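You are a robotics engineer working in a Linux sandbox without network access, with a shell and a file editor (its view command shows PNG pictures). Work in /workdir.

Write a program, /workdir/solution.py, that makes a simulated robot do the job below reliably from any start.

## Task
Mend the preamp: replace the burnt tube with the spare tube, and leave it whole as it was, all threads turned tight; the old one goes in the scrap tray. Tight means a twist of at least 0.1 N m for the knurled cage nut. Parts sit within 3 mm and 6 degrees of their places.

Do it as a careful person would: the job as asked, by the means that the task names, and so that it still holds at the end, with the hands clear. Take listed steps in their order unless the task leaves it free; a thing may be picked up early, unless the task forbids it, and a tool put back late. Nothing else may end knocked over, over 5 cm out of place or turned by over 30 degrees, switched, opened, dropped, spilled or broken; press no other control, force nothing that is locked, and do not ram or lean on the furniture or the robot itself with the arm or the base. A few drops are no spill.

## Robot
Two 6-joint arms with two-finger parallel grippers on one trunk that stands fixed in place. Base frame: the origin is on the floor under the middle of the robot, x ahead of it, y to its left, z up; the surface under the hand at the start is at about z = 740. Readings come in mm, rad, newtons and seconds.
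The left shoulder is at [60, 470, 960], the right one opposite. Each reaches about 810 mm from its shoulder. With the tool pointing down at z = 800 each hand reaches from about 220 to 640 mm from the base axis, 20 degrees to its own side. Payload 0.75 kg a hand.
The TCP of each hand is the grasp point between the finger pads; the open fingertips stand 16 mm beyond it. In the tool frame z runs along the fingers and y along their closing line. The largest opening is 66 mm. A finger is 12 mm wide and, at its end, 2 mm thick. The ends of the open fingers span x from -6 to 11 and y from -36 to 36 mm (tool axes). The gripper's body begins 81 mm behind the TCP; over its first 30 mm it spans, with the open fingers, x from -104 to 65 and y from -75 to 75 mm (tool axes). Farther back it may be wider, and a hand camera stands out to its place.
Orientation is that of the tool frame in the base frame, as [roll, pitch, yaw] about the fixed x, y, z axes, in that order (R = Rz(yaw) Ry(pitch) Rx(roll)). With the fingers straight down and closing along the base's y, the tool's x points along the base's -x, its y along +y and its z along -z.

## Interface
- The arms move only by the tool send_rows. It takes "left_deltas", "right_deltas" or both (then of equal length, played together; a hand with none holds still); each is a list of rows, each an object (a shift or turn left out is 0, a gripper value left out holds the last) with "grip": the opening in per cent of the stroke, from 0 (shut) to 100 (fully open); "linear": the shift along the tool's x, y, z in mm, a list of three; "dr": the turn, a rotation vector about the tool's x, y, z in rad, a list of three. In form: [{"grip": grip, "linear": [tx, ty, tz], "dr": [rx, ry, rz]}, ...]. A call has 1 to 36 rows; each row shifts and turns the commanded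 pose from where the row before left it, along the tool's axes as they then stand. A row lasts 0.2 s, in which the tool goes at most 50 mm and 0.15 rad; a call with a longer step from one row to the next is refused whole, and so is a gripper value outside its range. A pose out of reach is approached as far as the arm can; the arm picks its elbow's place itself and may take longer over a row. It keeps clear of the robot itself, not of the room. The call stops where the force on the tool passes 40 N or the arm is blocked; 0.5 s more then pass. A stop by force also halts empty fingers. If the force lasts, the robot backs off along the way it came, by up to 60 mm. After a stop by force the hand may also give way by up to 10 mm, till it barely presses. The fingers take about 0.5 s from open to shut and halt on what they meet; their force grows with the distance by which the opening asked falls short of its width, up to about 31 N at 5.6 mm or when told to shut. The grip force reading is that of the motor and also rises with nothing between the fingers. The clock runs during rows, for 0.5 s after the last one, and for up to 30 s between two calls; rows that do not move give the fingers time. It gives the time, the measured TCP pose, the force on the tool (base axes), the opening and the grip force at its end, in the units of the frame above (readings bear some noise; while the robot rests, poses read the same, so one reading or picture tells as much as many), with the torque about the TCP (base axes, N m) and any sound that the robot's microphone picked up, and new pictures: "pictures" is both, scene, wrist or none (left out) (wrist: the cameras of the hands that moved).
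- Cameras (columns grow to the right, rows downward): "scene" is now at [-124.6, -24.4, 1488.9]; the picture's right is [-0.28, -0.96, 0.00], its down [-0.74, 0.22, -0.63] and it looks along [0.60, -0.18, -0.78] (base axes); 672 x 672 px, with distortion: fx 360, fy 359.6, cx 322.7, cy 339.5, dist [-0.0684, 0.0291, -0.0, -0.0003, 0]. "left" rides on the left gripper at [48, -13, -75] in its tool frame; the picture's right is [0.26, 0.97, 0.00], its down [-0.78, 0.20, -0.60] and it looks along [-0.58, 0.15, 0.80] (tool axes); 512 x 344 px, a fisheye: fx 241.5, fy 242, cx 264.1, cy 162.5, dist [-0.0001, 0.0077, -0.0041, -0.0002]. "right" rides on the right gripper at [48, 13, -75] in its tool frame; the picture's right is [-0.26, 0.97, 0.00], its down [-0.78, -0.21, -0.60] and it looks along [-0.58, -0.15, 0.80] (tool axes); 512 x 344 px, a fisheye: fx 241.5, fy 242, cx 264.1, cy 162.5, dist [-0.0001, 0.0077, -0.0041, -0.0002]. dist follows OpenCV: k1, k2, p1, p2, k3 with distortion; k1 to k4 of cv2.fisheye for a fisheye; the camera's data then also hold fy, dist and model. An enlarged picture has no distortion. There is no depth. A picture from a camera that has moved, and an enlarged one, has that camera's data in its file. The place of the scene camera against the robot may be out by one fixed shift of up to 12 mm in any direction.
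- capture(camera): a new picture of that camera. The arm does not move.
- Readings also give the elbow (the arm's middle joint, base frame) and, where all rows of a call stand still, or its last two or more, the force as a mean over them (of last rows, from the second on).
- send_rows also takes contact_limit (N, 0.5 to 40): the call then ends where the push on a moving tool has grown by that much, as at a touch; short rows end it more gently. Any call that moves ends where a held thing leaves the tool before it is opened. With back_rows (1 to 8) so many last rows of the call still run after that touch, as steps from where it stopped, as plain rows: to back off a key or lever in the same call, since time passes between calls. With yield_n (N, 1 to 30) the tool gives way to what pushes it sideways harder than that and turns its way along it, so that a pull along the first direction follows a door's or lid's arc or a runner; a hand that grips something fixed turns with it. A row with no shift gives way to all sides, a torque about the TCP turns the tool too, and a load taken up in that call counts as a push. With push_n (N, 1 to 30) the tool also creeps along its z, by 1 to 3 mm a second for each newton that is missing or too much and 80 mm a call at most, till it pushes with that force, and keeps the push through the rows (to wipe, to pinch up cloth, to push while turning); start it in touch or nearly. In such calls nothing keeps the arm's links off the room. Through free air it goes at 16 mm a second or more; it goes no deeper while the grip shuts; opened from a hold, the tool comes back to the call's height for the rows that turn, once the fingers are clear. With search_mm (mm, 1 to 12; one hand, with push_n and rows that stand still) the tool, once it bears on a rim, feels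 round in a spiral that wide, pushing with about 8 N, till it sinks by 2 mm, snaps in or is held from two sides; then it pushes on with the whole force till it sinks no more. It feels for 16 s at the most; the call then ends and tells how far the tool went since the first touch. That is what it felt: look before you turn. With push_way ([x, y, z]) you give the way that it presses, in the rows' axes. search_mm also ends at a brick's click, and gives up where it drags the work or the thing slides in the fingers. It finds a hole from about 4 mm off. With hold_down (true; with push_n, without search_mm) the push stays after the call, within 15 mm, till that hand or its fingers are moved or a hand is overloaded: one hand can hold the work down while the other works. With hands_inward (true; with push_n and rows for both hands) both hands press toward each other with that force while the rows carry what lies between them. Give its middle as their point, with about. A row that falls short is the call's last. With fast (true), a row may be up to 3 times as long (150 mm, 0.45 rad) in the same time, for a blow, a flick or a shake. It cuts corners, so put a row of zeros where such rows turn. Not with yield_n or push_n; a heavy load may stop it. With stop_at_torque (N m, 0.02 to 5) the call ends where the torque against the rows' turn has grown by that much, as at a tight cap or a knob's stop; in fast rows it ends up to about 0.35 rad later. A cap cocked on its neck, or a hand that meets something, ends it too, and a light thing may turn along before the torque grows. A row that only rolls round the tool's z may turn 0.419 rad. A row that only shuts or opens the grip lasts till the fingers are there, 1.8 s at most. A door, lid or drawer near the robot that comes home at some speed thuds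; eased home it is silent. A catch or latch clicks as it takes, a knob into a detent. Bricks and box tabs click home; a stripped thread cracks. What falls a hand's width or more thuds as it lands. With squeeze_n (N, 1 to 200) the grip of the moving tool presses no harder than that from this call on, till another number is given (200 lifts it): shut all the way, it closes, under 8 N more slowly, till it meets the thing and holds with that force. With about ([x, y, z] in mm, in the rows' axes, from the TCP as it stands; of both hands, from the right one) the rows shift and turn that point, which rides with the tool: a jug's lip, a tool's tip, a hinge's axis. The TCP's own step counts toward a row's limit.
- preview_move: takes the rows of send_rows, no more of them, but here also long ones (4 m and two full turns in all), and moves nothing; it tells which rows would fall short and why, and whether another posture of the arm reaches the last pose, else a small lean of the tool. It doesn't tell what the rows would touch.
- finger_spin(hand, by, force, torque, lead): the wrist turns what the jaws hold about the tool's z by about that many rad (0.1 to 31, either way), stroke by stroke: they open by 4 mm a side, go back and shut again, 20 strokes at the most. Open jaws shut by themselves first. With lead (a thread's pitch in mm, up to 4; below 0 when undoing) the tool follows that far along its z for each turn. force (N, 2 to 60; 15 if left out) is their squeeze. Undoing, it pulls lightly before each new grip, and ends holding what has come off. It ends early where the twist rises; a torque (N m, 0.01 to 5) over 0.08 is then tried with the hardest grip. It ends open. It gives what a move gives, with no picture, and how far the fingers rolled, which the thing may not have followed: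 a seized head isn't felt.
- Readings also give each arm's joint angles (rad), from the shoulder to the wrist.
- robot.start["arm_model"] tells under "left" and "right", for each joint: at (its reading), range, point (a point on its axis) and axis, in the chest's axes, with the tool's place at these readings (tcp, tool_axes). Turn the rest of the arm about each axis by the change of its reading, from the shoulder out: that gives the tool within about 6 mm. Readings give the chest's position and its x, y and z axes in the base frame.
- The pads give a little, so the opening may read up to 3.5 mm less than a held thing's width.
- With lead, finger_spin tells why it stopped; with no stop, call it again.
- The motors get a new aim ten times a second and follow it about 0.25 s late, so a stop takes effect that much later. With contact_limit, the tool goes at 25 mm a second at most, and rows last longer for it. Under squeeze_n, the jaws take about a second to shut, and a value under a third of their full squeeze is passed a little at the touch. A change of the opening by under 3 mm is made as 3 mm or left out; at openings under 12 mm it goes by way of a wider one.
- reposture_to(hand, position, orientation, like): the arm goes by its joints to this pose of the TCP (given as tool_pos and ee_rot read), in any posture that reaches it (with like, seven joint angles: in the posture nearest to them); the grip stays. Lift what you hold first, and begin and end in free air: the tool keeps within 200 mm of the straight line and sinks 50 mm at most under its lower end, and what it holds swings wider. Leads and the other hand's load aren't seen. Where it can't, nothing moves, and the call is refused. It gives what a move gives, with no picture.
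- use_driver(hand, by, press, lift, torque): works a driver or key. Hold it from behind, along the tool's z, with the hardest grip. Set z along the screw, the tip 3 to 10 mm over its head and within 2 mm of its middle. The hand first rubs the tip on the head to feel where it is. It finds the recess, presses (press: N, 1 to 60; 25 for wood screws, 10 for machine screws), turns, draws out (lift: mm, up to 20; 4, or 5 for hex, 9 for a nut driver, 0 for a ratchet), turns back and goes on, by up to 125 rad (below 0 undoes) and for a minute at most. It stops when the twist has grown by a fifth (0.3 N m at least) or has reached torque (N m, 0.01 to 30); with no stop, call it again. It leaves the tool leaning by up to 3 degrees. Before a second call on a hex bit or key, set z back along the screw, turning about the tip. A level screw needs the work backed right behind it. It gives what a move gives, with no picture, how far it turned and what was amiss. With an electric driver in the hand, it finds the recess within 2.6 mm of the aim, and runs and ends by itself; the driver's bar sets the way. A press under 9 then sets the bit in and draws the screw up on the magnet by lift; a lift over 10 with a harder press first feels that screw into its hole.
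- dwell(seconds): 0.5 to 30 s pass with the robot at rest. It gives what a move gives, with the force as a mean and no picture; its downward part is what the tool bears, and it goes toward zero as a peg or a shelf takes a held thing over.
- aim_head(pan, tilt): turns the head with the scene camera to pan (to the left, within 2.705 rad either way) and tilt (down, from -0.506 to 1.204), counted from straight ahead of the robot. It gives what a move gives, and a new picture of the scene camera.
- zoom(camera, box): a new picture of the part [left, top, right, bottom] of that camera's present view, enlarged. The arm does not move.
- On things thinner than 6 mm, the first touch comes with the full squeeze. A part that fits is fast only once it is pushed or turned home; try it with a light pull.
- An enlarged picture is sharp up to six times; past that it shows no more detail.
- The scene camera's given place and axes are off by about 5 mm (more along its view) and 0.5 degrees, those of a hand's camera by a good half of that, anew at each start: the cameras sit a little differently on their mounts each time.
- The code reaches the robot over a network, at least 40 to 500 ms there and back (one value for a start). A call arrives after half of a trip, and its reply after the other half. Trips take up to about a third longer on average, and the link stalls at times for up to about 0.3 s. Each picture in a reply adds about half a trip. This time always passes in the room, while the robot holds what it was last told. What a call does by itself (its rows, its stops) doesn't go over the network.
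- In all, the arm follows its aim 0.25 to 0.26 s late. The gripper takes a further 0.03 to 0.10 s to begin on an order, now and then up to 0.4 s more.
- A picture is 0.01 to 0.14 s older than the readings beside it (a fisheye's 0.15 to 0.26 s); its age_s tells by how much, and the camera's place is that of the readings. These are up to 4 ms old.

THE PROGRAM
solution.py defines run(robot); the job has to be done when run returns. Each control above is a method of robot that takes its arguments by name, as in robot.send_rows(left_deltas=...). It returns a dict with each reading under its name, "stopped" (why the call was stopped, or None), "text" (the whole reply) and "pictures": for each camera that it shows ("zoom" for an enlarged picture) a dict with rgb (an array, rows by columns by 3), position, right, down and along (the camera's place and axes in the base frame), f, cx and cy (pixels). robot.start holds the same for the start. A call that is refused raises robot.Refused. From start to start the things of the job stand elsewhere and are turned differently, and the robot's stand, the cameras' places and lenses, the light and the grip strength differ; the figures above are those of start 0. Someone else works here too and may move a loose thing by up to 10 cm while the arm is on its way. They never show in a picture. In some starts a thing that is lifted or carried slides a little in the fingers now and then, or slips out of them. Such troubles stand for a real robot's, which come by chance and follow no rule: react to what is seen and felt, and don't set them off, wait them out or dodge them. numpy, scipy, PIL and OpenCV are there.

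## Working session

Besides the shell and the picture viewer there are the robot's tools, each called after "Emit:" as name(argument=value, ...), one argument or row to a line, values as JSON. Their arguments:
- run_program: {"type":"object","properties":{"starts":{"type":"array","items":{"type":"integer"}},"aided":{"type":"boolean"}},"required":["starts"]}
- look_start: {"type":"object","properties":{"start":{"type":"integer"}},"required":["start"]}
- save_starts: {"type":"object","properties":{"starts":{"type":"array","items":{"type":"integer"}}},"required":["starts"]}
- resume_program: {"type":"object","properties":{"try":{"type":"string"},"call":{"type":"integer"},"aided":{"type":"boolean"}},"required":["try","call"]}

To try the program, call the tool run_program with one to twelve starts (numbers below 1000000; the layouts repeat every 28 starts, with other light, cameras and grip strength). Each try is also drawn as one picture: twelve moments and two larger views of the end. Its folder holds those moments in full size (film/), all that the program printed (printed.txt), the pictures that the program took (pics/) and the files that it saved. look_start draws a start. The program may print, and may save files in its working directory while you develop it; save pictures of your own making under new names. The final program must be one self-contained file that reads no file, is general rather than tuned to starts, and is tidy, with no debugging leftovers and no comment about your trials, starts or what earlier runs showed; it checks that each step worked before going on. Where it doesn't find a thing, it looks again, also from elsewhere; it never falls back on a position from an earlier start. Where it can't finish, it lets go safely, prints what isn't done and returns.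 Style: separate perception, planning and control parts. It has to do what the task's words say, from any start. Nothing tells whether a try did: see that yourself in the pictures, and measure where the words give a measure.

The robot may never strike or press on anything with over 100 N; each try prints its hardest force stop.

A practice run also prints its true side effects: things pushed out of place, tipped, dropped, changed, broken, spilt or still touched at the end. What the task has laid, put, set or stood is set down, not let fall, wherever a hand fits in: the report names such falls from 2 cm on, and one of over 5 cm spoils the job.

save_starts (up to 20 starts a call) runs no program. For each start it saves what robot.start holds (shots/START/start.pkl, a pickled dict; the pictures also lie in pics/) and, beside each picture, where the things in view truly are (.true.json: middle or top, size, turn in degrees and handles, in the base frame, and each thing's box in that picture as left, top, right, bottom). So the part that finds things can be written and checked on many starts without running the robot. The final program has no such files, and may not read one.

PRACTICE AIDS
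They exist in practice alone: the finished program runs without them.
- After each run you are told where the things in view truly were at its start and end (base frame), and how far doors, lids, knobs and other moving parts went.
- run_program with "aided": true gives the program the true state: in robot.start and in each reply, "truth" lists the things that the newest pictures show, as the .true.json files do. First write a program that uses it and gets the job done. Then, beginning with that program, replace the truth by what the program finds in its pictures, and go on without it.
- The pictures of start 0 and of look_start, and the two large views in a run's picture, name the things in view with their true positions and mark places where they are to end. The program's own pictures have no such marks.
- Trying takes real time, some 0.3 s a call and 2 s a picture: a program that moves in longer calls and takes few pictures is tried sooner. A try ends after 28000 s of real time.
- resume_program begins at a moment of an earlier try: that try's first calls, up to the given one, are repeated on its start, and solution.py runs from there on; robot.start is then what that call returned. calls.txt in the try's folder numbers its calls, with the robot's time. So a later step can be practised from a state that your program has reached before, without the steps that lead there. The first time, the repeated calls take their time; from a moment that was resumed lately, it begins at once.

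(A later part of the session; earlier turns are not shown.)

Emit:
run_program(
  starts=[524,525,526,527,528,529,530,531,532,533,534,535],
)

```text
start 524: the program ran to its end; ended at 1160 s after 723 calls; force stops 0; side effects: none; picture: runs/061_start524/film.png
truly, at the start (base frame, mm): clamp bar middle [407.0, 60.0, 868.0], turned -90.0 degrees; tube cage middle [407.0, 60.0, 841.0], turned -90.0 degrees; left tube middle [407.0, 107.0, 830.0], turned -90.0 degrees; spare tube middle [464.0, 243.0, 754.0], turned -26.0 degrees; right tube middle [407.0, 13.0, 830.0], turned -90.0 degrees; knurled cage nut middle [407.0, 148.0, 881.0], turned -90.0 degrees; knurled cage nut middle [407.0, -28.0, 881.0], turned -90.0 degrees; burnt tube middle [407.0, 60.0, 830.0], turned -90.0 degrees; scrap tray top [372.0, -146.0, 744.0], turned -98.0 degrees; tube stand middle [290.0, 193.0, 749.0], turned -66.0 degrees; scrap tray middle [372.0, -146.0, 753.0], turned -98.0 degrees; tube preamp middle [445.0, 60.0, 811.0], turned -90.0 degrees; preamp leaflet middle [699.0, -11.0, 873.0], turned -105.0 degrees
truly, at the end (base frame, mm): clamp bar middle [407.0, 61.0, 868.0], turned -90.0 degrees; tube cage middle [407.0, 60.0, 841.0], turned -90.0 degrees; left tube middle [407.0, 107.0, 830.0], turned -90.0 degrees; spare tube middle [407.0, 60.0, 830.0], turned 170.0 degrees; right tube middle [407.0, 13.0, 830.0], turned -90.0 degrees; knurled cage nut middle [407.0, 148.0, 881.0], turned -87.0 degrees; knurled cage nut middle [407.0, -28.0, 881.0], turned -28.0 degrees; burnt tube middle [373.0, -140.0, 758.0], turned -167.0 degrees; scrap tray top [372.0, -146.0, 744.0], turned -98.0 degrees; purple t-shirt middle [442.0, 734.0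, 766.0], its own corners (two of the hem, then the upper outer ends) [[460.0, 726.0, 741.0], [425.0, 785.0, 741.0], [404.0, 821.0, 745.0], [508.0, 661.0, 741.0]], the middle of its top edge [441.0, 849.0, 741.0], 24% lying open
The preamp is mended.

start 525: the program ran to its end; ended at 1226 s after 835 calls; force stops 0; side effects: none; picture: runs/061_start525/film.png
truly, at the start (base frame, mm): clamp bar middle [507.0, 160.0, 868.0], turned -90.0 degrees; tube cage middle [507.0, 160.0, 841.0], turned -90.0 degrees; left tube middle [507.0, 207.0, 830.0], turned -90.0 degrees; spare tube middle [493.0, 346.0, 754.0], turned 71.0 degrees; right tube middle [507.0, 113.0, 830.0], turned -90.0 degrees; knurled cage nut middle [507.0, 248.0, 881.0], turned -90.0 degrees; knurled cage nut middle [507.0, 72.0, 881.0], turned -90.0 degrees; burnt tube middle [507.0, 160.0, 830.0], turned -90.0 degrees; scrap tray top [550.0, -93.0, 744.0], turned -97.0 degrees; tube stand middle [364.0, 317.0, 749.0], turned -111.0 degrees; tube preamp middle [545.0, 160.0, 811.0], turned -90.0 degrees; scrap tray middle [550.0, -93.0, 753.0], turned -97.0 degrees
truly, at the end (base frame, mm): clamp bar middle [504.0, 160.0, 868.0], turned -92.0 degrees; tube cage middle [504.0, 160.0, 841.0], turned -92.0 degrees; left tube middle [505.0, 208.0, 830.0], turned -92.0 degrees; spare tube middle [503.0, 161.0, 830.0], turned 164.0 degrees; right tube middle [502.0, 114.0, 830.0], turned -92.0 degrees; knurled cage nut middle [507.0, 249.0, 881.0], turned 43.0 degrees; knurled cage nut middle [500.0, 73.0, 881.0], turned 17.0 degrees; burnt tube middle [552.0, -87.0, 758.0], turned 154.0 degrees; scrap tray top [550.0, -93.0, 744.0], turned -97.0 degrees; tube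 stand middle [364.0, 317.0, 749.0], turned -111.0 degrees
Setback while trying to screw the left nut tight: the left nut is not where it was.
Setback while trying to screw the right nut tight: the thread of the right nut does not take.
The preamp is mended.

start 526: the program ran to its end; ended at 1198 s after 719 calls; force stops 0; side effects: none; picture: runs/061_start526/film.png
truly, at the start (base frame, mm): clamp bar middle [407.0, 60.0, 868.0], turned -90.0 degrees; tube cage middle [407.0, 60.0, 841.0], turned -90.0 degrees; left tube middle [407.0, 107.0, 830.0], turned -90.0 degrees; spare tube middle [292.0, 197.0, 754.0], turned -48.0 degrees; right tube middle [407.0, 13.0, 830.0], turned -90.0 degrees; knurled cage nut middle [407.0, 148.0, 881.0], turned -90.0 degrees; knurled cage nut middle [407.0, -28.0, 881.0], turned -90.0 degrees; burnt tube middle [407.0, 60.0, 830.0], turned -90.0 degrees; scrap tray top [427.0, -158.0, 744.0], turned -84.0 degrees; scrap tray middle [427.0, -158.0, 753.0], turned -84.0 degrees; tube preamp middle [445.0, 60.0, 811.0], turned -90.0 degrees; tube stand middle [396.0, 325.0, 749.0], turned -63.0 degrees; preamp leaflet middle [695.0, 98.0, 873.0], turned -93.0 degrees
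truly, at the end (base frame, mm): clamp bar middle [407.0, 60.0, 868.0], turned -90.0 degrees; tube cage middle [407.0, 60.0, 841.0], turned -90.0 degrees; left tube middle [407.0, 107.0, 830.0], turned -90.0 degrees; spare tube middle [406.0, 60.0, 830.0], turned 164.0 degrees; right tube middle [406.0, 13.0, 830.0], turned -90.0 degrees; knurled cage nut middle [407.0, 148.0, 881.0], turned -35.0 degrees; knurled cage nut middle [406.0, -28.0, 881.0], turned 144.0 degrees; burnt tube middle [423.0, -142.0, 758.0], turned -169.0 degrees; scrap tray top [427.0, -158.0, 744.0], turned -84.0 degrees; purple t-shirt middle [442.0, 734.0, 766.0], its own corners (two of the hem, then the upper outer ends) [[460.0, 726.0, 741.0], [426.0, 785.0, 741.0], [404.0, 821.0, 745.0], [508.0, 661.0, 741.0]], the middle of its top edge [442.0, 849.0, 741.0], 24% lying open; tube stand middle [396.0, 325.0, 749.0], turned -63.0 degrees
The preamp is mended.

start 527: the program ran to its end; ended at 1017 s after 660 calls; force stops 0; side effects: none; picture: runs/061_start527/film.png
truly, at the start (base frame, mm): clamp bar middle [407.0, 60.0, 868.0], turned -90.0 degrees; tube cage middle [407.0, 60.0, 841.0], turned -90.0 degrees; left tube middle [407.0, 107.0, 830.0], turned -90.0 degrees; spare tube middle [471.0, 243.0, 754.0], turned -115.0 degrees; right tube middle [407.0, 13.0, 830.0], turned -90.0 degrees; knurled cage nut middle [407.0, 148.0, 881.0], turned -90.0 degrees; knurled cage nut middle [407.0, -28.0, 881.0], turned -90.0 degrees; burnt tube middle [407.0, 60.0, 830.0], turned -90.0 degrees; scrap tray top [412.0, -162.0, 744.0], turned 30.0 degrees; scrap tray middle [412.0, -162.0, 753.0], turned 30.0 degrees; tube preamp middle [445.0, 60.0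, 811.0], turned -90.0 degrees; tube stand middle [323.0, 282.0, 749.0], turned -81.0 degrees
truly, at the end (base frame, mm): clamp bar middle [407.0, 60.0, 868.0], turned -90.0 degrees; tube cage middle [407.0, 60.0, 841.0], turned -90.0 degrees; left tube middle [407.0, 107.0, 830.0], turned -90.0 degrees; spare tube middle [407.0, 60.0, 830.0], turned 157.0 degrees; right tube middle [407.0, 13.0, 830.0], turned -90.0 degrees; knurled cage nut middle [407.0, 148.0, 881.0], turned -15.0 degrees; knurled cage nut middle [406.0, -28.0, 881.0], turned 101.0 degrees; burnt tube middle [418.0, -165.0, 758.0], turned -95.0 degrees; scrap tray top [412.0, -162.0, 744.0], turned 30.0 degrees; purple t-shirt middle [442.0, 734.0, 766.0], its own corners (two of the hem, then the upper outer ends) [[460.0, 726.0, 741.0], [426.0, 785.0, 741.0], [404.0, 821.0, 745.0], [508.0, 661.0, 741.0]], the middle of its top edge [442.0, 849.0, 741.0], 24% lying open; tube stand middle [323.0, 282.0, 749.0], turned -81.0 degrees
The preamp is mended.

start 528: the program ran to its end; ended at 1095 s after 740 calls; force stops 0; side effects: none; picture: runs/061_start528/film.png
truly, at the start (base frame, mm): clamp bar middle [407.0, -40.0, 868.0], turned -90.0 degrees; tube cage middle [407.0, -40.0, 841.0], turned -90.0 degrees; left tube middle [407.0, 7.0, 830.0], turned -90.0 degrees; spare tube middle [314.0, 225.0, 754.0], turned -60.0 degrees; right tube middle [407.0, -87.0, 830.0], turned -90.0 degrees; knurled cage nut middle [407.0, 48.0, 881.0], turned -90.0 degrees; knurled cage nut middle [407.0, -128.0, 881.0], turned -90.0 degrees; burnt tube middle [407.0, -40.0, 830.0], turned -90.0 degrees; scrap tray top [398.0, -252.0, 744.0], turned -59.0 degrees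; tube stand middle [288.0, 74.0, 749.0], turned -88.0 degrees; tube preamp middle [445.0, -40.0, 811.0], turned -90.0 degrees; scrap tray middle [398.0, -252.0, 753.0], turned -59.0 degrees; preamp leaflet middle [729.0, 75.0, 873.0], turned -108.0 degrees
truly, at the end (base frame, mm): clamp bar middle [407.0, -39.0, 868.0], turned -90.0 degrees; tube cage middle [407.0, -40.0, 841.0], turned -91.0 degrees; left tube middle [407.0, 8.0, 830.0], turned -90.0 degrees; spare tube middle [407.0, -39.0, 830.0], turned 161.0 degrees; right tube middle [406.0, -86.0, 830.0], turned -90.0 degrees; knurled cage nut middle [407.0, 49.0, 881.0], turned -84.0 degrees; knurled cage nut middle [406.0, -127.0, 881.0], turned -68.0 degrees; burnt tube middle [399.0, -244.0, 758.0], turned 26.0 degrees; scrap tray top [398.0, -252.0, 744.0], turned -59.0 degrees; purple t-shirt middle [442.0, 634.0, 766.0], its own corners (two of the hem, then the upper outer ends) [[460.0, 626.0, 741.0], [426.0, 685.0, 741.0], [404.0, 721.0, 745.0], [508.0, 561.0, 741.0]], the middle of its top edge [441.0, 749.0, 741.0], 24% lying open
The preamp is mended.

start 529: the program ran to its end; ended at 1314 s after 712 calls; force stops 0; side effects: none; picture: runs/061_start529/film.png
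truly, at the start (base frame, mm): clamp bar middle [407.0, 60.0, 868.0], turned -90.0 degrees; tube cage middle [407.0, 60.0, 841.0], turned -90.0 degrees; left tube middle [407.0, 107.0, 830.0], turned -90.0 degrees; spare tube middle [295.0, 371.0, 754.0], turned 21.0 degrees; right tube middle [407.0, 13.0, 830.0], turned -90.0 degrees; knurled cage nut middle [407.0, 148.0, 881.0], turned -90.0 degrees; knurled cage nut middle [407.0, -28.0, 881.0], turned -90.0 degrees; burnt tube middle [407.0, 60.0, 830.0], turned -90.0 degrees; scrap tray top [383.0, -164.0, 744.0], turned -83.0 degrees; scrap tray middle [383.0, -164.0, 753.0], turned -83.0 degrees; tube preamp middle [445.0, 60.0, 811.0], turned -90.0 degrees; tube stand middle [352.0, 246.0, 749.0], turned -110.0 degrees
truly, at the end (base frame, mm): clamp bar middle [407.0, 61.0, 868.0], turned -90.0 degrees; tube cage middle [406.0, 60.0, 841.0], turned -90.0 degrees; left tube middle [407.0, 107.0, 830.0], turned -90.0 degrees; spare tube middle [407.0, 60.0, 830.0], turned 163.0 degrees; right tube middle [407.0, 13.0, 830.0], turned -90.0 degrees; knurled cage nut middle [407.0, 148.0, 881.0], turned 43.0 degrees; knurled cage nut middle [407.0, -28.0, 881.0], turned -42.0 degrees; burnt tube middle [378.0, -159.0, 758.0], turned -170.0 degrees; scrap tray top [383.0, -164.0, 744.0], turned -83.0 degrees; purple t-shirt middle [442.0, 734.0, 766.0], its own corners (two of the hem, then the upper outer ends) [[460.0, 726.0, 741.0], [425.0, 785.0, 741.0], [404.0, 821.0, 745.0], [508.0, 661.0, 741.0]], the middle of its top edge [441.0, 849.0, 741.0], 24% lying open
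The preamp is mended.

start 530: the program ran to its end; ended at 1093 s after 713 calls; force stops 0; side effects: none; picture: runs/061_start530/film.png
truly, at the start (base frame, mm): clamp bar middle [357.0, 110.0, 868.0], turned -90.0 degrees; tube cage middle [357.0, 110.0, 841.0], turned -90.0 degrees; left tube middle [357.0, 157.0, 830.0], turned -90.0 degrees; spare tube middle [334.0, 298.0, 754.0], turned 146.0 degrees; right tube middle [357.0, 63.0, 830.0], turned -90.0 degrees; knurled cage nut middle [357.0, 198.0, 881.0], turned -90.0 degrees; knurled cage nut middle [357.0, 22.0, 881.0], turned -90.0 degrees; burnt tube middle [357.0, 110.0, 830.0], turned -90.0 degrees; scrap tray top [390.0, -113.0, 744.0], turned -104.0 degrees; scrap tray middle [390.0, -113.0, 753.0], turned -104.0 degrees; tube preamp middle [395.0, 110.0, 811.0], turned -90.0 degrees; preamp leaflet middle [654.0, 64.0, 873.0], turned -106.0 degrees; tube stand middle [393.0, 383.0, 749.0], turned -81.0 degrees
truly, at the end (base frame, mm): clamp bar middle [355.0, 113.0, 868.0], turned -91.0 degrees; tube cage middle [356.0, 113.0, 841.0], turned -91.0 degrees; left tube middle [356.0, 159.0, 830.0], turned -91.0 degrees; spare tube middle [355.0, 112.0, 830.0], turned 80.0 degrees; right tube middle [354.0, 65.0, 830.0], turned -91.0 degrees; knurled cage nut middle [357.0, 200.0, 881.0], turned -27.0 degrees; knurled cage nut middle [353.0, 24.0, 881.0], turned -29.0 degrees; burnt tube middle [387.0, -105.0, 758.0], turned -172.0 degrees; scrap tray top [390.0, -113.0, 744.0], turned -104.0 degrees; tube stand middle [393.0, 383.0, 749.0], turned -81.0 degrees; purple t-shirt middle [392.0, 784.0, 766.0], its own corners (two of the hem, then the upper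 outer ends) [[410.0, 776.0, 741.0], [375.0, 835.0, 741.0], [354.0, 871.0, 745.0], [458.0, 711.0, 741.0]], the middle of its top edge [391.0, 899.0, 741.0], 24% lying open
Setback while trying to fit the spare tube: the spare tube has slipped out of the fingers.
The preamp is mended.

start 531: the program ran to its end; ended at 1159 s after 742 calls; force stops 0; side effects: none; picture: runs/061_start531/film.png
truly, at the start (base frame, mm): clamp bar middle [457.0, 60.0, 868.0], turned -90.0 degrees; tube cage middle [457.0, 60.0, 841.0], turned -90.0 degrees; left tube middle [457.0, 107.0, 830.0], turned -90.0 degrees; spare tube middle [544.0, 241.0, 754.0], turned 1.0 degrees; right tube middle [457.0, 13.0, 830.0], turned -90.0 degrees; knurled cage nut middle [457.0, 148.0, 881.0], turned -90.0 degrees; knurled cage nut middle [457.0, -28.0, 881.0], turned -90.0 degrees; burnt tube middle [457.0, 60.0, 830.0], turned -90.0 degrees; scrap tray top [492.0, -179.0, 744.0], turned -113.0 degrees; scrap tray middle [492.0, -179.0, 753.0], turned -113.0 degrees; tube stand middle [330.0, 287.0, 749.0], turned -111.0 degrees; tube preamp middle [495.0, 60.0, 811.0], turned -90.0 degrees
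truly, at the end (base frame, mm): clamp bar middle [456.0, 61.0, 868.0], turned -90.0 degrees; tube cage middle [457.0, 60.0, 841.0], turned -90.0 degrees; left tube middle [457.0, 107.0, 830.0], turned -90.0 degrees; spare tube middle [457.0, 60.0, 830.0], turned 155.0 degrees; right tube middle [456.0, 13.0, 830.0], turned -90.0 degrees; knurled cage nut middle [457.0, 148.0, 881.0], turned -31.0 degrees; knurled cage nut middle [456.0, -28.0, 881.0], turned 3.0 degrees; burnt tube middle [491.0, -170.0, 758.0], turned 175.0 degrees; scrap tray top [492.0, -179.0, 744.0], turned -113.0 degrees; tube stand middle [330.0, 287.0, 749.0], turned -111.0 degrees
The preamp is mended.

start 532: the program ran to its end; ended at 1149 s after 729 calls; force stops 0; side effects: none; picture: runs/061_start532/film.png
truly, at the start (base frame, mm): clamp bar middle [357.0, -40.0, 868.0], turned -90.0 degrees; tube cage middle [357.0, -40.0, 841.0], turned -90.0 degrees; left tube middle [357.0, 7.0, 830.0], turned -90.0 degrees; spare tube middle [206.0, 57.0, 754.0], turned 8.0 degrees; right tube middle [357.0, -87.0, 830.0], turned -90.0 degrees; knurled cage nut middle [357.0, 48.0, 881.0], turned -90.0 degrees; knurled cage nut middle [357.0, -128.0, 881.0], turned -90.0 degrees; burnt tube middle [357.0, -40.0, 830.0], turned -90.0 degrees; scrap tray top [463.0, -255.0, 744.0], turned -96.0 degrees; tube preamp middle [395.0, -40.0, 811.0], turned -90.0 degrees; tube stand middle [429.0, 227.0, 749.0], turned -117.0 degrees; scrap tray middle [463.0, -255.0, 753.0], turned -96.0 degrees; preamp leaflet middle [670.0, 56.0, 873.0], turned -102.0 degrees
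truly, at the end (base frame, mm): clamp bar middle [356.0, -39.0, 868.0], turned -90.0 degrees; tube cage middle [357.0, -39.0, 841.0], turned -91.0 degrees; left tube middle [357.0, 8.0, 830.0], turned -90.0 degrees; spare tube middle [357.0, -39.0, 830.0], turned -169.0 degrees; right tube middle [356.0, -86.0, 830.0], turned -90.0 degrees; knurled cage nut middle [357.0, 49.0, 881.0], turned -34.0 degrees; knurled cage nut middle [356.0, -127.0, 881.0], turned 102.0 degrees; burnt tube middle [467.0, -252.0, 758.0], turned -8.0 degrees; scrap tray top [463.0, -255.0, 744.0], turned -96.0 degrees; purple t-shirt middle [392.0, 634.0, 766.0], its own corners (two of the hem, then the upper outer ends) [[410.0, 626.0, 741.0], [376.0, 685.0, 741.0], [354.0, 721.0, 745.0], [458.0, 561.0, 741.0]], the middle of its top edge [391.0, 749.0, 741.0], 24% lying open
The preamp is mended.

start 533: the program ran to its end; ended at 1273 s after 790 calls; force stops 0; side effects: none; picture: runs/061_start533/film.png
truly, at the start (base frame, mm): clamp bar middle [407.0, 60.0, 868.0], turned -90.0 degrees; tube cage middle [407.0, 60.0, 841.0], turned -90.0 degrees; left tube middle [407.0, 107.0, 830.0], turned -90.0 degrees; spare tube middle [347.0, 368.0, 754.0], turned -138.0 degrees; right tube middle [407.0, 13.0, 830.0], turned -90.0 degrees; knurled cage nut middle [407.0, 148.0, 881.0], turned -90.0 degrees; knurled cage nut middle [407.0, -28.0, 881.0], turned -90.0 degrees; burnt tube middle [407.0, 60.0, 830.0], turned -90.0 degrees; scrap tray top [455.0, -174.0, 744.0], turned -77.0 degrees; scrap tray middle [455.0, -174.0, 753.0], turned -77.0 degrees; tube preamp middle [445.0, 60.0, 811.0], turned -90.0 degrees; tube stand middle [418.0,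 239.0, 749.0], turned -53.0 degrees
truly, at the end (base frame, mm): clamp bar middle [406.0, 61.0, 868.0], turned -90.0 degrees; tube cage middle [406.0, 61.0, 841.0], turned -90.0 degrees; left tube middle [407.0, 107.0, 830.0], turned -90.0 degrees; spare tube middle [407.0, 60.0, 830.0], turned 153.0 degrees; right tube middle [406.0, 13.0, 830.0], turned -90.0 degrees; knurled cage nut middle [407.0, 148.0, 881.0], turned -50.0 degrees; knurled cage nut middle [406.0, -28.0, 881.0], turned -29.0 degrees; burnt tube middle [455.0, -173.0, 758.0], turned -160.0 degrees; scrap tray top [455.0, -174.0, 744.0], turned -77.0 degrees; purple t-shirt middle [444.0, 734.0, 762.0], its own corners (two of the hem, then the upper outer ends) [[465.0, 731.0, 741.0], [426.0, 786.0, 741.0], [404.0, 822.0, 746.0], [509.0, 660.0, 741.0]], the middle of its top edge [441.0, 850.0, 741.0], 25% lying open
Setback while trying to screw the left nut tight: the thread of the left nut does not take.
The preamp is mended.

start 534: the program ran to its end; ended at 1221 s after 723 calls; force stops 0; side effects: none; picture: runs/061_start534/film.png
truly, at the start (base frame, mm): clamp bar middle [457.0, 60.0, 868.0], turned -90.0 degrees; tube cage middle [457.0, 60.0, 841.0], turned -90.0 degrees; left tube middle [457.0, 107.0, 830.0], turned -90.0 degrees; spare tube middle [441.0, 367.0, 754.0], turned 161.0 degrees; right tube middle [457.0, 13.0, 830.0], turned -90.0 degrees; knurled cage nut middle [457.0, 148.0, 881.0], turned -90.0 degrees; knurled cage nut middle [457.0, -28.0, 881.0], turned -90.0 degrees; burnt tube middle [457.0, 60.0, 830.0], turned -90.0 degrees; scrap tray top [490.0, -153.0, 744.0], turned -123.0 degrees; scrap tray middle [490.0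, -153.0, 753.0], turned -123.0 degrees; tube preamp middle [495.0, 60.0, 811.0], turned -90.0 degrees; tube stand middle [424.0, 235.0, 749.0], turned -60.0 degrees
truly, at the end (base frame, mm): clamp bar middle [457.0, 61.0, 868.0], turned -90.0 degrees; tube cage middle [457.0, 61.0, 841.0], turned -90.0 degrees; left tube middle [457.0, 108.0, 830.0], turned -90.0 degrees; spare tube middle [457.0, 61.0, 830.0], turned 153.0 degrees; right tube middle [457.0, 14.0, 830.0], turned -90.0 degrees; knurled cage nut middle [457.0, 149.0, 881.0], turned -34.0 degrees; knurled cage nut middle [456.0, -27.0, 881.0], turned -17.0 degrees; burnt tube middle [488.0, -144.0, 758.0], turned 147.0 degrees; scrap tray top [490.0, -152.0, 744.0], turned -123.0 degrees; purple t-shirt middle [492.0, 734.0, 766.0], its own corners (two of the hem, then the upper outer ends) [[510.0, 726.0, 741.0], [476.0, 785.0, 741.0], [454.0, 821.0, 745.0], [558.0, 661.0, 741.0]], the middle of its top edge [492.0, 849.0, 741.0], 24% lying open
Setback while trying to fit the clamp bar: the clamp bar is not where it was.
The preamp is mended.

start 535: the program ran to its end; ended at 1057 s after 732 calls; force stops 1, the hardest at 40 N; side effects: none; picture: runs/061_start535/film.png
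truly, at the start (base frame, mm): clamp bar middle [457.0, 60.0, 868.0], turned -90.0 degrees; tube cage middle [457.0, 60.0, 841.0], turned -90.0 degrees; left tube middle [457.0, 107.0, 830.0], turned -90.0 degrees; spare tube middle [347.0, 63.0, 754.0], turned -9.0 degrees; right tube middle [457.0, 13.0, 830.0], turned -90.0 degrees; knurled cage nut middle [457.0, 148.0, 881.0], turned -90.0 degrees; knurled cage nut middle [457.0, -28.0, 881.0], turned -90.0 degrees; burnt tube middle [457.0, 60.0, 830.0], turned -90.0 degrees; scrap tray top [424.0, -205.0, 744.0], turned -52.0 degrees; scrap tray middle [424.0, -205.0, 753.0], turned -52.0 degrees; tube stand middle [298.0, 246.0, 749.0], turned -87.0 degrees; tube preamp middle [495.0, 60.0, 811.0], turned -90.0 degrees
truly, at the end (base frame, mm): clamp bar middle [457.0, 60.0, 868.0], turned -90.0 degrees; tube cage middle [456.0, 60.0, 841.0], turned -90.0 degrees; left tube middle [457.0, 107.0, 830.0], turned -90.0 degrees; spare tube middle [457.0, 60.0, 830.0], turned 154.0 degrees; right tube middle [457.0, 13.0, 830.0], turned -90.0 degrees; knurled cage nut middle [457.0, 148.0, 881.0], turned -39.0 degrees; knurled cage nut middle [457.0, -28.0, 881.0], turned -2.0 degrees; burnt tube middle [426.0, -203.0, 758.0], turned -139.0 degrees; scrap tray top [424.0, -205.0, 744.0], turned -52.0 degrees; purple t-shirt middle [492.0, 734.0, 766.0], its own corners (two of the hem, then the upper outer ends) [[510.0, 726.0, 741.0], [476.0, 785.0, 741.0], [454.0, 821.0, 745.0], [558.0, 661.0, 741.0]], the middle of its top edge [492.0, 849.0, 741.0], 24% lying open
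Setback while trying to fit the cage: the cage is not where it was.
The preamp is mended.
```

View /workdir/runs/061_start533/film.png

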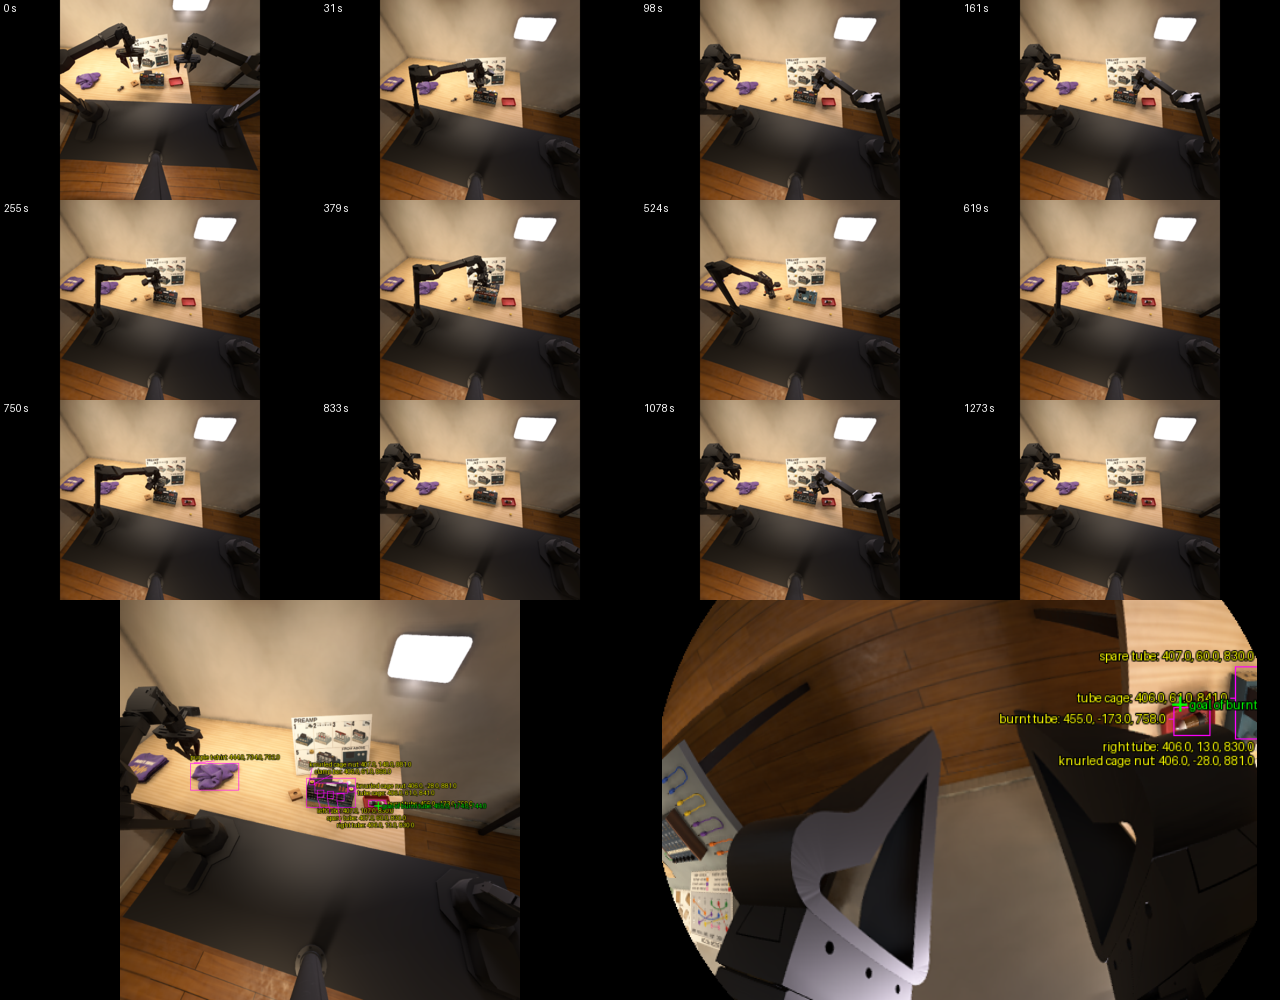

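Emit:
run_program(
  starts=[536,537,538,539,540,541,542,543,544,545,546,547],
)

```text
start 536: the program ran to its end; ended at 1084 s after 744 calls; force stops 0; side effects: none; picture: runs/062_start536/film.png
truly, at the start (base frame, mm): clamp bar middle [407.0, 60.0, 868.0], turned -90.0 degrees; tube cage middle [407.0, 60.0, 841.0], turned -90.0 degrees; left tube middle [407.0, 107.0, 830.0], turned -90.0 degrees; spare tube middle [543.0, 279.0, 754.0], turned 82.0 degrees; right tube middle [407.0, 13.0, 830.0], turned -90.0 degrees; knurled cage nut middle [407.0, 148.0, 881.0], turned -90.0 degrees; knurled cage nut middle [407.0, -28.0, 881.0], turned -90.0 degrees; burnt tube middle [407.0, 60.0, 830.0], turned -90.0 degrees; scrap tray top [383.0, -178.0, 744.0], turned -68.0 degrees; scrap tray middle [383.0, -178.0, 753.0], turned -68.0 degrees; tube stand middle [309.0, 214.0, 749.0], turned -88.0 degrees; tube preamp middle [445.0, 60.0, 811.0], turned -90.0 degrees
truly, at the end (base frame, mm): clamp bar middle [406.0, 60.0, 868.0], turned -90.0 degrees; tube cage middle [406.0, 61.0, 841.0], turned -91.0 degrees; left tube middle [407.0, 107.0, 830.0], turned -90.0 degrees; spare tube middle [406.0, 60.0, 830.0], turned 153.0 degrees; right tube middle [406.0, 13.0, 830.0], turned -90.0 degrees; knurled cage nut middle [407.0, 148.0, 881.0], turned -21.0 degrees; knurled cage nut middle [406.0, -28.0, 881.0], turned -45.0 degrees; burnt tube middle [379.0, -175.0, 758.0], turned -153.0 degrees; scrap tray top [383.0, -178.0, 744.0], turned -68.0 degrees; purple t-shirt middle [442.0, 734.0, 766.0], its own corners (two of the hem, then the upper outer ends) [[460.0, 726.0, 741.0], [426.0, 785.0, 741.0], [404.0, 821.0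, 745.0], [508.0, 661.0, 741.0]], the middle of its top edge [442.0, 849.0, 741.0], 24% lying open
The preamp is mended.

start 537: the program ran to its end; ended at 1067 s after 758 calls; force stops 0; side effects: none; picture: runs/062_start537/film.png
truly, at the start (base frame, mm): clamp bar middle [407.0, 60.0, 868.0], turned -90.0 degrees; tube cage middle [407.0, 60.0, 841.0], turned -90.0 degrees; left tube middle [407.0, 107.0, 830.0], turned -90.0 degrees; spare tube middle [298.0, 188.0, 754.0], turned -137.0 degrees; right tube middle [407.0, 13.0, 830.0], turned -90.0 degrees; knurled cage nut middle [407.0, 148.0, 881.0], turned -90.0 degrees; knurled cage nut middle [407.0, -28.0, 881.0], turned -90.0 degrees; burnt tube middle [407.0, 60.0, 830.0], turned -90.0 degrees; scrap tray top [410.0, -167.0, 744.0], turned -86.0 degrees; scrap tray middle [410.0, -167.0, 753.0], turned -86.0 degrees; tube preamp middle [445.0, 60.0, 811.0], turned -90.0 degrees; tube stand middle [421.0, 244.0, 749.0], turned -77.0 degrees
truly, at the end (base frame, mm): clamp bar middle [407.0, 59.0, 868.0], turned -90.0 degrees; tube cage middle [407.0, 59.0, 841.0], turned -90.0 degrees; left tube middle [407.0, 107.0, 830.0], turned -90.0 degrees; spare tube middle [407.0, 60.0, 830.0], turned 153.0 degrees; right tube middle [407.0, 13.0, 830.0], turned -90.0 degrees; knurled cage nut middle [407.0, 148.0, 881.0], turned -13.0 degrees; knurled cage nut middle [407.0, -28.0, 881.0], turned 75.0 degrees; burnt tube middle [403.0, -159.0, 758.0], turned -157.0 degrees; scrap tray top [410.0, -167.0, 744.0], turned -86.0 degrees; purple t-shirt middle [442.0, 734.0, 766.0], its own corners (two of the hem, then the upper outer ends) [[460.0, 726.0, 741.0], [425.0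, 785.0, 741.0], [404.0, 821.0, 745.0], [508.0, 661.0, 741.0]], the middle of its top edge [441.0, 849.0, 741.0], 24% lying open
Setback while trying to fit the cage: the cage is not where it was.
The preamp is mended.

start 538: the program ran to its end; ended at 1325 s after 738 calls; force stops 2, the hardest at 40 N; side effects: none; picture: runs/062_start538/film.png
truly, at the start (base frame, mm): clamp bar middle [457.0, -40.0, 868.0], turned -90.0 degrees; tube cage middle [457.0, -40.0, 841.0], turned -90.0 degrees; left tube middle [457.0, 7.0, 830.0], turned -90.0 degrees; spare tube middle [301.0, -60.0, 754.0], turned -73.0 degrees; right tube middle [457.0, -87.0, 830.0], turned -90.0 degrees; knurled cage nut middle [457.0, 48.0, 881.0], turned -90.0 degrees; knurled cage nut middle [457.0, -128.0, 881.0], turned -90.0 degrees; burnt tube middle [457.0, -40.0, 830.0], turned -90.0 degrees; scrap tray top [430.0, -237.0, 744.0], turned -85.0 degrees; tube preamp middle [495.0, -40.0, 811.0], turned -90.0 degrees; tube stand middle [430.0, 232.0, 749.0], turned -105.0 degrees; scrap tray middle [430.0, -237.0, 753.0], turned -85.0 degrees
truly, at the end (base frame, mm): clamp bar middle [456.0, -40.0, 868.0], turned -90.0 degrees; tube cage middle [456.0, -40.0, 841.0], turned -90.0 degrees; left tube middle [457.0, 7.0, 830.0], turned -90.0 degrees; spare tube middle [456.0, -40.0, 830.0], turned 156.0 degrees; right tube middle [456.0, -87.0, 830.0], turned -90.0 degrees; knurled cage nut middle [457.0, 48.0, 881.0], turned -20.0 degrees; knurled cage nut middle [456.0, -128.0, 881.0], turned -7.0 degrees; burnt tube middle [436.0, -232.0, 758.0], turned -4.0 degrees; scrap tray top [430.0, -237.0, 744.0], turned -85.0 degrees; purple t-shirt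 middle [492.0, 634.0, 766.0], its own corners (two of the hem, then the upper outer ends) [[510.0, 626.0, 741.0], [476.0, 685.0, 741.0], [454.0, 721.0, 745.0], [558.0, 561.0, 741.0]], the middle of its top edge [492.0, 749.0, 741.0], 24% lying open
The preamp is mended.

start 539: the program ran to its end; ended at 985 s after 666 calls; force stops 0; side effects: none; picture: runs/062_start539/film.png
truly, at the start (base frame, mm): clamp bar middle [407.0, 10.0, 868.0], turned -90.0 degrees; tube cage middle [407.0, 10.0, 841.0], turned -90.0 degrees; left tube middle [407.0, 57.0, 830.0], turned -90.0 degrees; spare tube middle [325.0, 94.0, 754.0], turned 169.0 degrees; right tube middle [407.0, -37.0, 830.0], turned -90.0 degrees; knurled cage nut middle [407.0, 98.0, 881.0], turned -90.0 degrees; knurled cage nut middle [407.0, -78.0, 881.0], turned -90.0 degrees; burnt tube middle [407.0, 10.0, 830.0], turned -90.0 degrees; scrap tray top [412.0, -220.0, 744.0], turned -93.0 degrees; tube preamp middle [445.0, 10.0, 811.0], turned -90.0 degrees; tube stand middle [348.0, 245.0, 749.0], turned -67.0 degrees; scrap tray middle [412.0, -220.0, 753.0], turned -93.0 degrees; preamp leaflet middle [693.0, 41.0, 873.0], turned -100.0 degrees
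truly, at the end (base frame, mm): clamp bar middle [407.0, 11.0, 868.0], turned -90.0 degrees; tube cage middle [406.0, 10.0, 841.0], turned -91.0 degrees; left tube middle [407.0, 57.0, 830.0], turned -90.0 degrees; spare tube middle [407.0, 10.0, 830.0], turned 154.0 degrees; right tube middle [406.0, -37.0, 830.0], turned -90.0 degrees; knurled cage nut middle [407.0, 98.0, 881.0], turned -23.0 degrees; knurled cage nut middle [406.0, -78.0, 881.0], turned -37.0 degrees; burnt tube middle [417.0, -210.0, 758.0], turned 4.0 degrees; scrap tray top [412.0, -220.0, 744.0], turned -93.0 degrees; purple t-shirt middle [442.0, 684.0, 766.0], its own corners (two of the hem, then the upper outer ends) [[460.0, 676.0, 741.0], [426.0, 735.0, 741.0], [404.0, 771.0, 745.0], [508.0, 611.0, 741.0]], the middle of its top edge [442.0, 799.0, 741.0], 24% lying open
The preamp is mended.

start 540: the program ran to its end; ended at 1114 s after 741 calls; force stops 0; side effects: none; picture: runs/062_start540/film.png
truly, at the start (base frame, mm): clamp bar middle [457.0, 110.0, 868.0], turned -90.0 degrees; tube cage middle [457.0, 110.0, 841.0], turned -90.0 degrees; left tube middle [457.0, 157.0, 830.0], turned -90.0 degrees; spare tube middle [368.0, 334.0, 754.0], turned 16.0 degrees; right tube middle [457.0, 63.0, 830.0], turned -90.0 degrees; knurled cage nut middle [457.0, 198.0, 881.0], turned -90.0 degrees; knurled cage nut middle [457.0, 22.0, 881.0], turned -90.0 degrees; burnt tube middle [457.0, 110.0, 830.0], turned -90.0 degrees; scrap tray top [588.0, -146.0, 744.0], turned -74.0 degrees; tube preamp middle [495.0, 110.0, 811.0], turned -90.0 degrees; tube stand middle [488.0, 321.0, 749.0], turned -52.0 degrees; preamp leaflet middle [752.0, 198.0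, 873.0], turned -96.0 degrees; scrap tray middle [588.0, -146.0, 753.0], turned -74.0 degrees
truly, at the end (base frame, mm): clamp bar middle [452.0, 112.0, 868.0], turned -93.0 degrees; tube cage middle [452.0, 113.0, 841.0], turned -93.0 degrees; left tube middle [454.0, 159.0, 830.0], turned -93.0 degrees; spare tube middle [452.0, 112.0, 830.0], turned 153.0 degrees; right tube middle [450.0, 65.0, 830.0], turned -93.0 degrees; knurled cage nut middle [456.0, 200.0, 881.0], turned -15.0 degrees; knurled cage nut middle [448.0, 25.0, 881.0], turned -22.0 degrees; burnt tube middle [587.0, -140.0, 758.0], turned 163.0 degrees; scrap tray top [588.0, -146.0, 744.0], turned -74.0 degrees
The preamp is mended.

start 541: the program ran to its end; ended at 1030 s after 695 calls; force stops 0; side effects: none; picture: runs/062_start541/film.png
truly, at the start (base frame, mm): clamp bar middle [457.0, 110.0, 868.0], turned -90.0 degrees; tube cage middle [457.0, 110.0, 841.0], turned -90.0 degrees; left tube middle [457.0, 157.0, 830.0], turned -90.0 degrees; spare tube middle [351.0, 93.0, 754.0], turned -54.0 degrees; right tube middle [457.0, 63.0, 830.0], turned -90.0 degrees; knurled cage nut middle [457.0, 198.0, 881.0], turned -90.0 degrees; knurled cage nut middle [457.0, 22.0, 881.0], turned -90.0 degrees; burnt tube middle [457.0, 110.0, 830.0], turned -90.0 degrees; scrap tray top [401.0, -108.0, 744.0], turned -129.0 degrees; tube stand middle [330.0, 312.0, 749.0], turned -103.0 degrees; tube preamp middle [495.0, 110.0, 811.0], turned -90.0 degrees; scrap tray middle [401.0, -108.0, 753.0], turned -129.0 degrees
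truly, at the end (base frame, mm): clamp bar middle [456.0, 111.0, 868.0], turned -90.0 degrees; tube cage middle [457.0, 111.0, 841.0], turned -90.0 degrees; left tube middle [457.0, 157.0, 830.0], turned -90.0 degrees; spare tube middle [457.0, 110.0, 830.0], turned 154.0 degrees; right tube middle [456.0, 63.0, 830.0], turned -90.0 degrees; knurled cage nut middle [457.0, 198.0, 881.0], turned -6.0 degrees; knurled cage nut middle [456.0, 22.0, 881.0], turned -26.0 degrees; burnt tube middle [400.0, -117.0, 758.0], turned -174.0 degrees; scrap tray top [401.0, -108.0, 744.0], turned -129.0 degrees; tube stand middle [330.0, 312.0, 749.0], turned -103.0 degrees
The preamp is mended.

start 542: the program ran to its end; ended at 1287 s after 685 calls; force stops 0; side effects: none; picture: runs/062_start542/film.png
truly, at the start (base frame, mm): clamp bar middle [407.0, 60.0, 868.0], turned -90.0 degrees; tube cage middle [407.0, 60.0, 841.0], turned -90.0 degrees; left tube middle [407.0, 107.0, 830.0], turned -90.0 degrees; spare tube middle [414.0, 244.0, 754.0], turned 113.0 degrees; right tube middle [407.0, 13.0, 830.0], turned -90.0 degrees; knurled cage nut middle [407.0, 148.0, 881.0], turned -90.0 degrees; knurled cage nut middle [407.0, -28.0, 881.0], turned -90.0 degrees; burnt tube middle [407.0, 60.0, 830.0], turned -90.0 degrees; scrap tray top [363.0, -147.0, 744.0], turned -179.0 degrees; scrap tray middle [363.0, -147.0, 753.0], turned -179.0 degrees; tube preamp middle [445.0, 60.0, 811.0], turned -90.0 degrees; tube stand middle [418.0, 342.0, 749.0], turned -71.0 degrees; preamp leaflet middle [699.0, 3.0, 873.0], turned -96.0 degrees
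truly, at the end (base frame, mm): clamp bar middle [406.0, 60.0, 868.0], turned -90.0 degrees; tube cage middle [406.0, 60.0, 841.0], turned -90.0 degrees; left tube middle [407.0, 107.0, 830.0], turned -90.0 degrees; spare tube middle [407.0, 60.0, 830.0], turned 157.0 degrees; right tube middle [406.0, 13.0, 830.0], turned -90.0 degrees; knurled cage nut middle [407.0, 148.0, 881.0], turned -21.0 degrees; knurled cage nut middle [406.0, -28.0, 881.0], turned -29.0 degrees; burnt tube middle [378.0, -143.0, 758.0], turned 80.0 degrees; scrap tray top [364.0, -147.0, 744.0], turned -179.0 degrees; purple t-shirt middle [442.0, 734.0, 766.0], its own corners (two of the hem, then the upper outer ends) [[460.0, 726.0, 741.0], [425.0, 785.0, 741.0], [404.0, 821.0, 745.0], [508.0, 661.0, 741.0]], the middle of its top edge [441.0, 849.0, 741.0], 24% lying open; tube stand middle [418.0, 342.0, 749.0], turned -71.0 degrees
The preamp is mended.

start 543: the program ran to its end; ended at 1112 s after 698 calls; force stops 0; side effects: none; picture: runs/062_start543/film.png
truly, at the start (base frame, mm): clamp bar middle [357.0, 10.0, 868.0], turned -90.0 degrees; tube cage middle [357.0, 10.0, 841.0], turned -90.0 degrees; left tube middle [357.0, 57.0, 830.0], turned -90.0 degrees; spare tube middle [252.0, 81.0, 754.0], turned 55.0 degrees; right tube middle [357.0, -37.0, 830.0], turned -90.0 degrees; knurled cage nut middle [357.0, 98.0, 881.0], turned -90.0 degrees; knurled cage nut middle [357.0, -78.0, 881.0], turned -90.0 degrees; burnt tube middle [357.0, 10.0, 830.0], turned -90.0 degrees; scrap tray top [432.0, -233.0, 744.0], turned -92.0 degrees; tube preamp middle [395.0, 10.0, 811.0], turned -90.0 degrees; scrap tray middle [432.0, -233.0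, 753.0], turned -92.0 degrees; tube stand middle [412.0, 209.0, 749.0], turned -89.0 degrees; preamp leaflet middle [660.0, 22.0, 873.0], turned -105.0 degrees
truly, at the end (base frame, mm): clamp bar middle [357.0, 10.0, 868.0], turned -90.0 degrees; tube cage middle [357.0, 10.0, 841.0], turned -90.0 degrees; left tube middle [357.0, 57.0, 830.0], turned -90.0 degrees; spare tube middle [357.0, 10.0, 830.0], turned 155.0 degrees; right tube middle [356.0, -37.0, 830.0], turned -90.0 degrees; knurled cage nut middle [357.0, 98.0, 881.0], turned -38.0 degrees; knurled cage nut middle [356.0, -78.0, 881.0], turned -35.0 degrees; burnt tube middle [437.0, -229.0, 758.0], turned 10.0 degrees; scrap tray top [433.0, -233.0, 744.0], turned -92.0 degrees; purple t-shirt middle [392.0, 684.0, 766.0], its own corners (two of the hem, then the upper outer ends) [[410.0, 676.0, 741.0], [376.0, 735.0, 741.0], [354.0, 771.0, 745.0], [458.0, 611.0, 741.0]], the middle of its top edge [392.0, 799.0, 741.0], 24% lying open
Setback while trying to screw the right nut tight: the thread of the right nut does not take.
The preamp is mended.

start 544: the program ran to its end; ended at 1226 s after 784 calls; force stops 0; side effects: none; picture: runs/062_start544/film.png
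truly, at the start (base frame, mm): clamp bar middle [457.0, 160.0, 868.0], turned -90.0 degrees; tube cage middle [457.0, 160.0, 841.0], turned -90.0 degrees; left tube middle [457.0, 207.0, 830.0], turned -90.0 degrees; spare tube middle [316.0, 297.0, 754.0], turned -110.0 degrees; right tube middle [457.0, 113.0, 830.0], turned -90.0 degrees; knurled cage nut middle [457.0, 248.0, 881.0], turned -90.0 degrees; knurled cage nut middle [457.0, 72.0, 881.0], turned -90.0 degrees; burnt tube middle [457.0, 160.0, 830.0], turned -90.0 degrees; scrap tray top [460.0, -67.0, 744.0], turned -92.0 degrees; tube preamp middle [495.0, 160.0, 811.0], turned -90.0 degrees; tube stand middle [424.0, 347.0, 749.0], turned -111.0 degrees; scrap tray middle [460.0, -67.0, 753.0], turned -92.0 degrees; preamp leaflet middle [709.0, 185.0, 873.0], turned -97.0 degrees
truly, at the end (base frame, mm): clamp bar middle [456.0, 161.0, 868.0], turned -91.0 degrees; tube cage middle [456.0, 160.0, 841.0], turned -91.0 degrees; left tube middle [456.0, 208.0, 830.0], turned -91.0 degrees; spare tube middle [456.0, 161.0, 830.0], turned 151.0 degrees; right tube middle [455.0, 114.0, 830.0], turned -91.0 degrees; knurled cage nut middle [457.0, 249.0, 881.0], turned 159.0 degrees; knurled cage nut middle [455.0, 73.0, 881.0], turned -48.0 degrees; burnt tube middle [466.0, -70.0, 758.0], turned 29.0 degrees; scrap tray top [460.0, -67.0, 744.0], turned -92.0 degrees; tube stand middle [424.0, 347.0, 749.0], turned -111.0 degrees
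The preamp is mended.

start 545: the program ran to its end; ended at 1156 s after 742 calls; force stops 0; side effects: none; picture: runs/062_start545/film.png
truly, at the start (base frame, mm): clamp bar middle [457.0, 110.0, 868.0], turned -90.0 degrees; tube cage middle [457.0, 110.0, 841.0], turned -90.0 degrees; left tube middle [457.0, 157.0, 830.0], turned -90.0 degrees; spare tube middle [420.0, 335.0, 754.0], turned 129.0 degrees; right tube middle [457.0, 63.0, 830.0], turned -90.0 degrees; knurled cage nut middle [457.0, 198.0, 881.0], turned -90.0 degrees; knurled cage nut middle [457.0, 22.0, 881.0], turned -90.0 degrees; burnt tube middle [457.0, 110.0, 830.0], turned -90.0 degrees; scrap tray top [417.0, -140.0, 744.0], turned -62.0 degrees; tube stand middle [302.0, 199.0, 749.0], turned -91.0 degrees; tube preamp middle [495.0, 110.0, 811.0], turned -90.0 degrees; scrap tray middle [417.0, -140.0, 753.0], turned -62.0 degrees
truly, at the end (base frame, mm): clamp bar middle [457.0, 109.0, 868.0], turned -90.0 degrees; tube cage middle [458.0, 109.0, 841.0], turned -90.0 degrees; left tube middle [457.0, 157.0, 830.0], turned -90.0 degrees; spare tube middle [457.0, 110.0, 830.0], turned 155.0 degrees; right tube middle [457.0, 63.0, 830.0], turned -90.0 degrees; knurled cage nut middle [457.0, 198.0, 881.0], turned -24.0 degrees; knurled cage nut middle [457.0, 22.0, 881.0], turned -77.0 degrees; burnt tube middle [418.0, -141.0, 758.0], turned 27.0 degrees; scrap tray top [418.0, -140.0, 744.0], turned -62.0 degrees
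Setback while trying to lay the burnt tube in the scrap tray: there is no place for the burnt tube.
The preamp is mended.

start 546: the program ran to its end; ended at 1060 s after 713 calls; force stops 2, the hardest at 40 N; side effects: none; picture: runs/062_start546/film.png
truly, at the start (base frame, mm): clamp bar middle [457.0, 110.0, 868.0], turned -90.0 degrees; tube cage middle [457.0, 110.0, 841.0], turned -90.0 degrees; left tube middle [457.0, 157.0, 830.0], turned -90.0 degrees; spare tube middle [419.0, 290.0, 754.0], turned 111.0 degrees; right tube middle [457.0, 63.0, 830.0], turned -90.0 degrees; knurled cage nut middle [457.0, 198.0, 881.0], turned -90.0 degrees; knurled cage nut middle [457.0, 22.0, 881.0], turned -90.0 degrees; burnt tube middle [457.0, 110.0, 830.0], turned -90.0 degrees; scrap tray top [416.0, -148.0, 744.0], turned -93.0 degrees; tube stand middle [311.0, 237.0, 749.0], turned -96.0 degrees; tube preamp middle [495.0, 110.0, 811.0], turned -90.0 degrees; scrap tray middle [416.0, -148.0, 753.0], turned -93.0 degrees
truly, at the end (base frame, mm): clamp bar middle [452.0, 111.0, 868.0], turned -93.0 degrees; tube cage middle [452.0, 113.0, 841.0], turned -93.0 degrees; left tube middle [454.0, 159.0, 830.0], turned -93.0 degrees; spare tube middle [452.0, 112.0, 830.0], turned 150.0 degrees; right tube middle [449.0, 65.0, 830.0], turned -93.0 degrees; knurled cage nut middle [457.0, 200.0, 881.0], turned -106.0 degrees; knurled cage nut middle [447.0, 24.0, 881.0], turned 5.0 degrees; burnt tube middle [420.0, -149.0, 758.0], turned 27.0 degrees; scrap tray top [416.0, -148.0, 744.0], turned -93.0 degrees
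The preamp is mended.

start 547: the program ran to its end; ended at 1266 s after 709 calls; force stops 0; side effects: none; picture: runs/062_start547/film.png
truly, at the start (base frame, mm): clamp bar middle [407.0, 10.0, 868.0], turned -90.0 degrees; tube cage middle [407.0, 10.0, 841.0], turned -90.0 degrees; left tube middle [407.0, 57.0, 830.0], turned -90.0 degrees; spare tube middle [303.0, 150.0, 754.0], turned -62.0 degrees; right tube middle [407.0, -37.0, 830.0], turned -90.0 degrees; knurled cage nut middle [407.0, 98.0, 881.0], turned -90.0 degrees; knurled cage nut middle [407.0, -78.0, 881.0], turned -90.0 degrees; burnt tube middle [407.0, 10.0, 830.0], turned -90.0 degrees; scrap tray top [557.0, -191.0, 744.0], turned -82.0 degrees; tube preamp middle [445.0, 10.0, 811.0], turned -90.0 degrees; tube stand middle [341.0, 272.0, 749.0], turned -53.0 degrees; scrap tray middle [557.0, -191.0, 753.0], turned -82.0 degrees
truly, at the end (base frame, mm): clamp bar middle [407.0, 9.0, 868.0], turned -90.0 degrees; tube cage middle [406.0, 9.0, 841.0], turned -90.0 degrees; left tube middle [407.0, 57.0, 830.0], turned -90.0 degrees; spare tube middle [407.0, 10.0, 830.0], turned 156.0 degrees; right tube middle [407.0, -37.0, 830.0], turned -90.0 degrees; knurled cage nut middle [406.0, 98.0, 881.0], turned -19.0 degrees; knurled cage nut middle [407.0, -78.0, 881.0], turned -54.0 degrees; burnt tube middle [557.0, -202.0, 758.0], turned -16.0 degrees; scrap tray top [557.0, -191.0, 744.0], turned -82.0 degrees; purple t-shirt middle [442.0, 684.0, 766.0], its own corners (two of the hem, then the upper outer ends) [[460.0, 676.0, 741.0], [426.0, 735.0, 741.0], [404.0, 771.0, 745.0], [508.0, 611.0, 741.0]], the middle of its top edge [442.0, 799.0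, 741.0], 24% lying open
Setback while trying to screw the right nut tight: the right nut is not where it was.
The preamp is mended.
```

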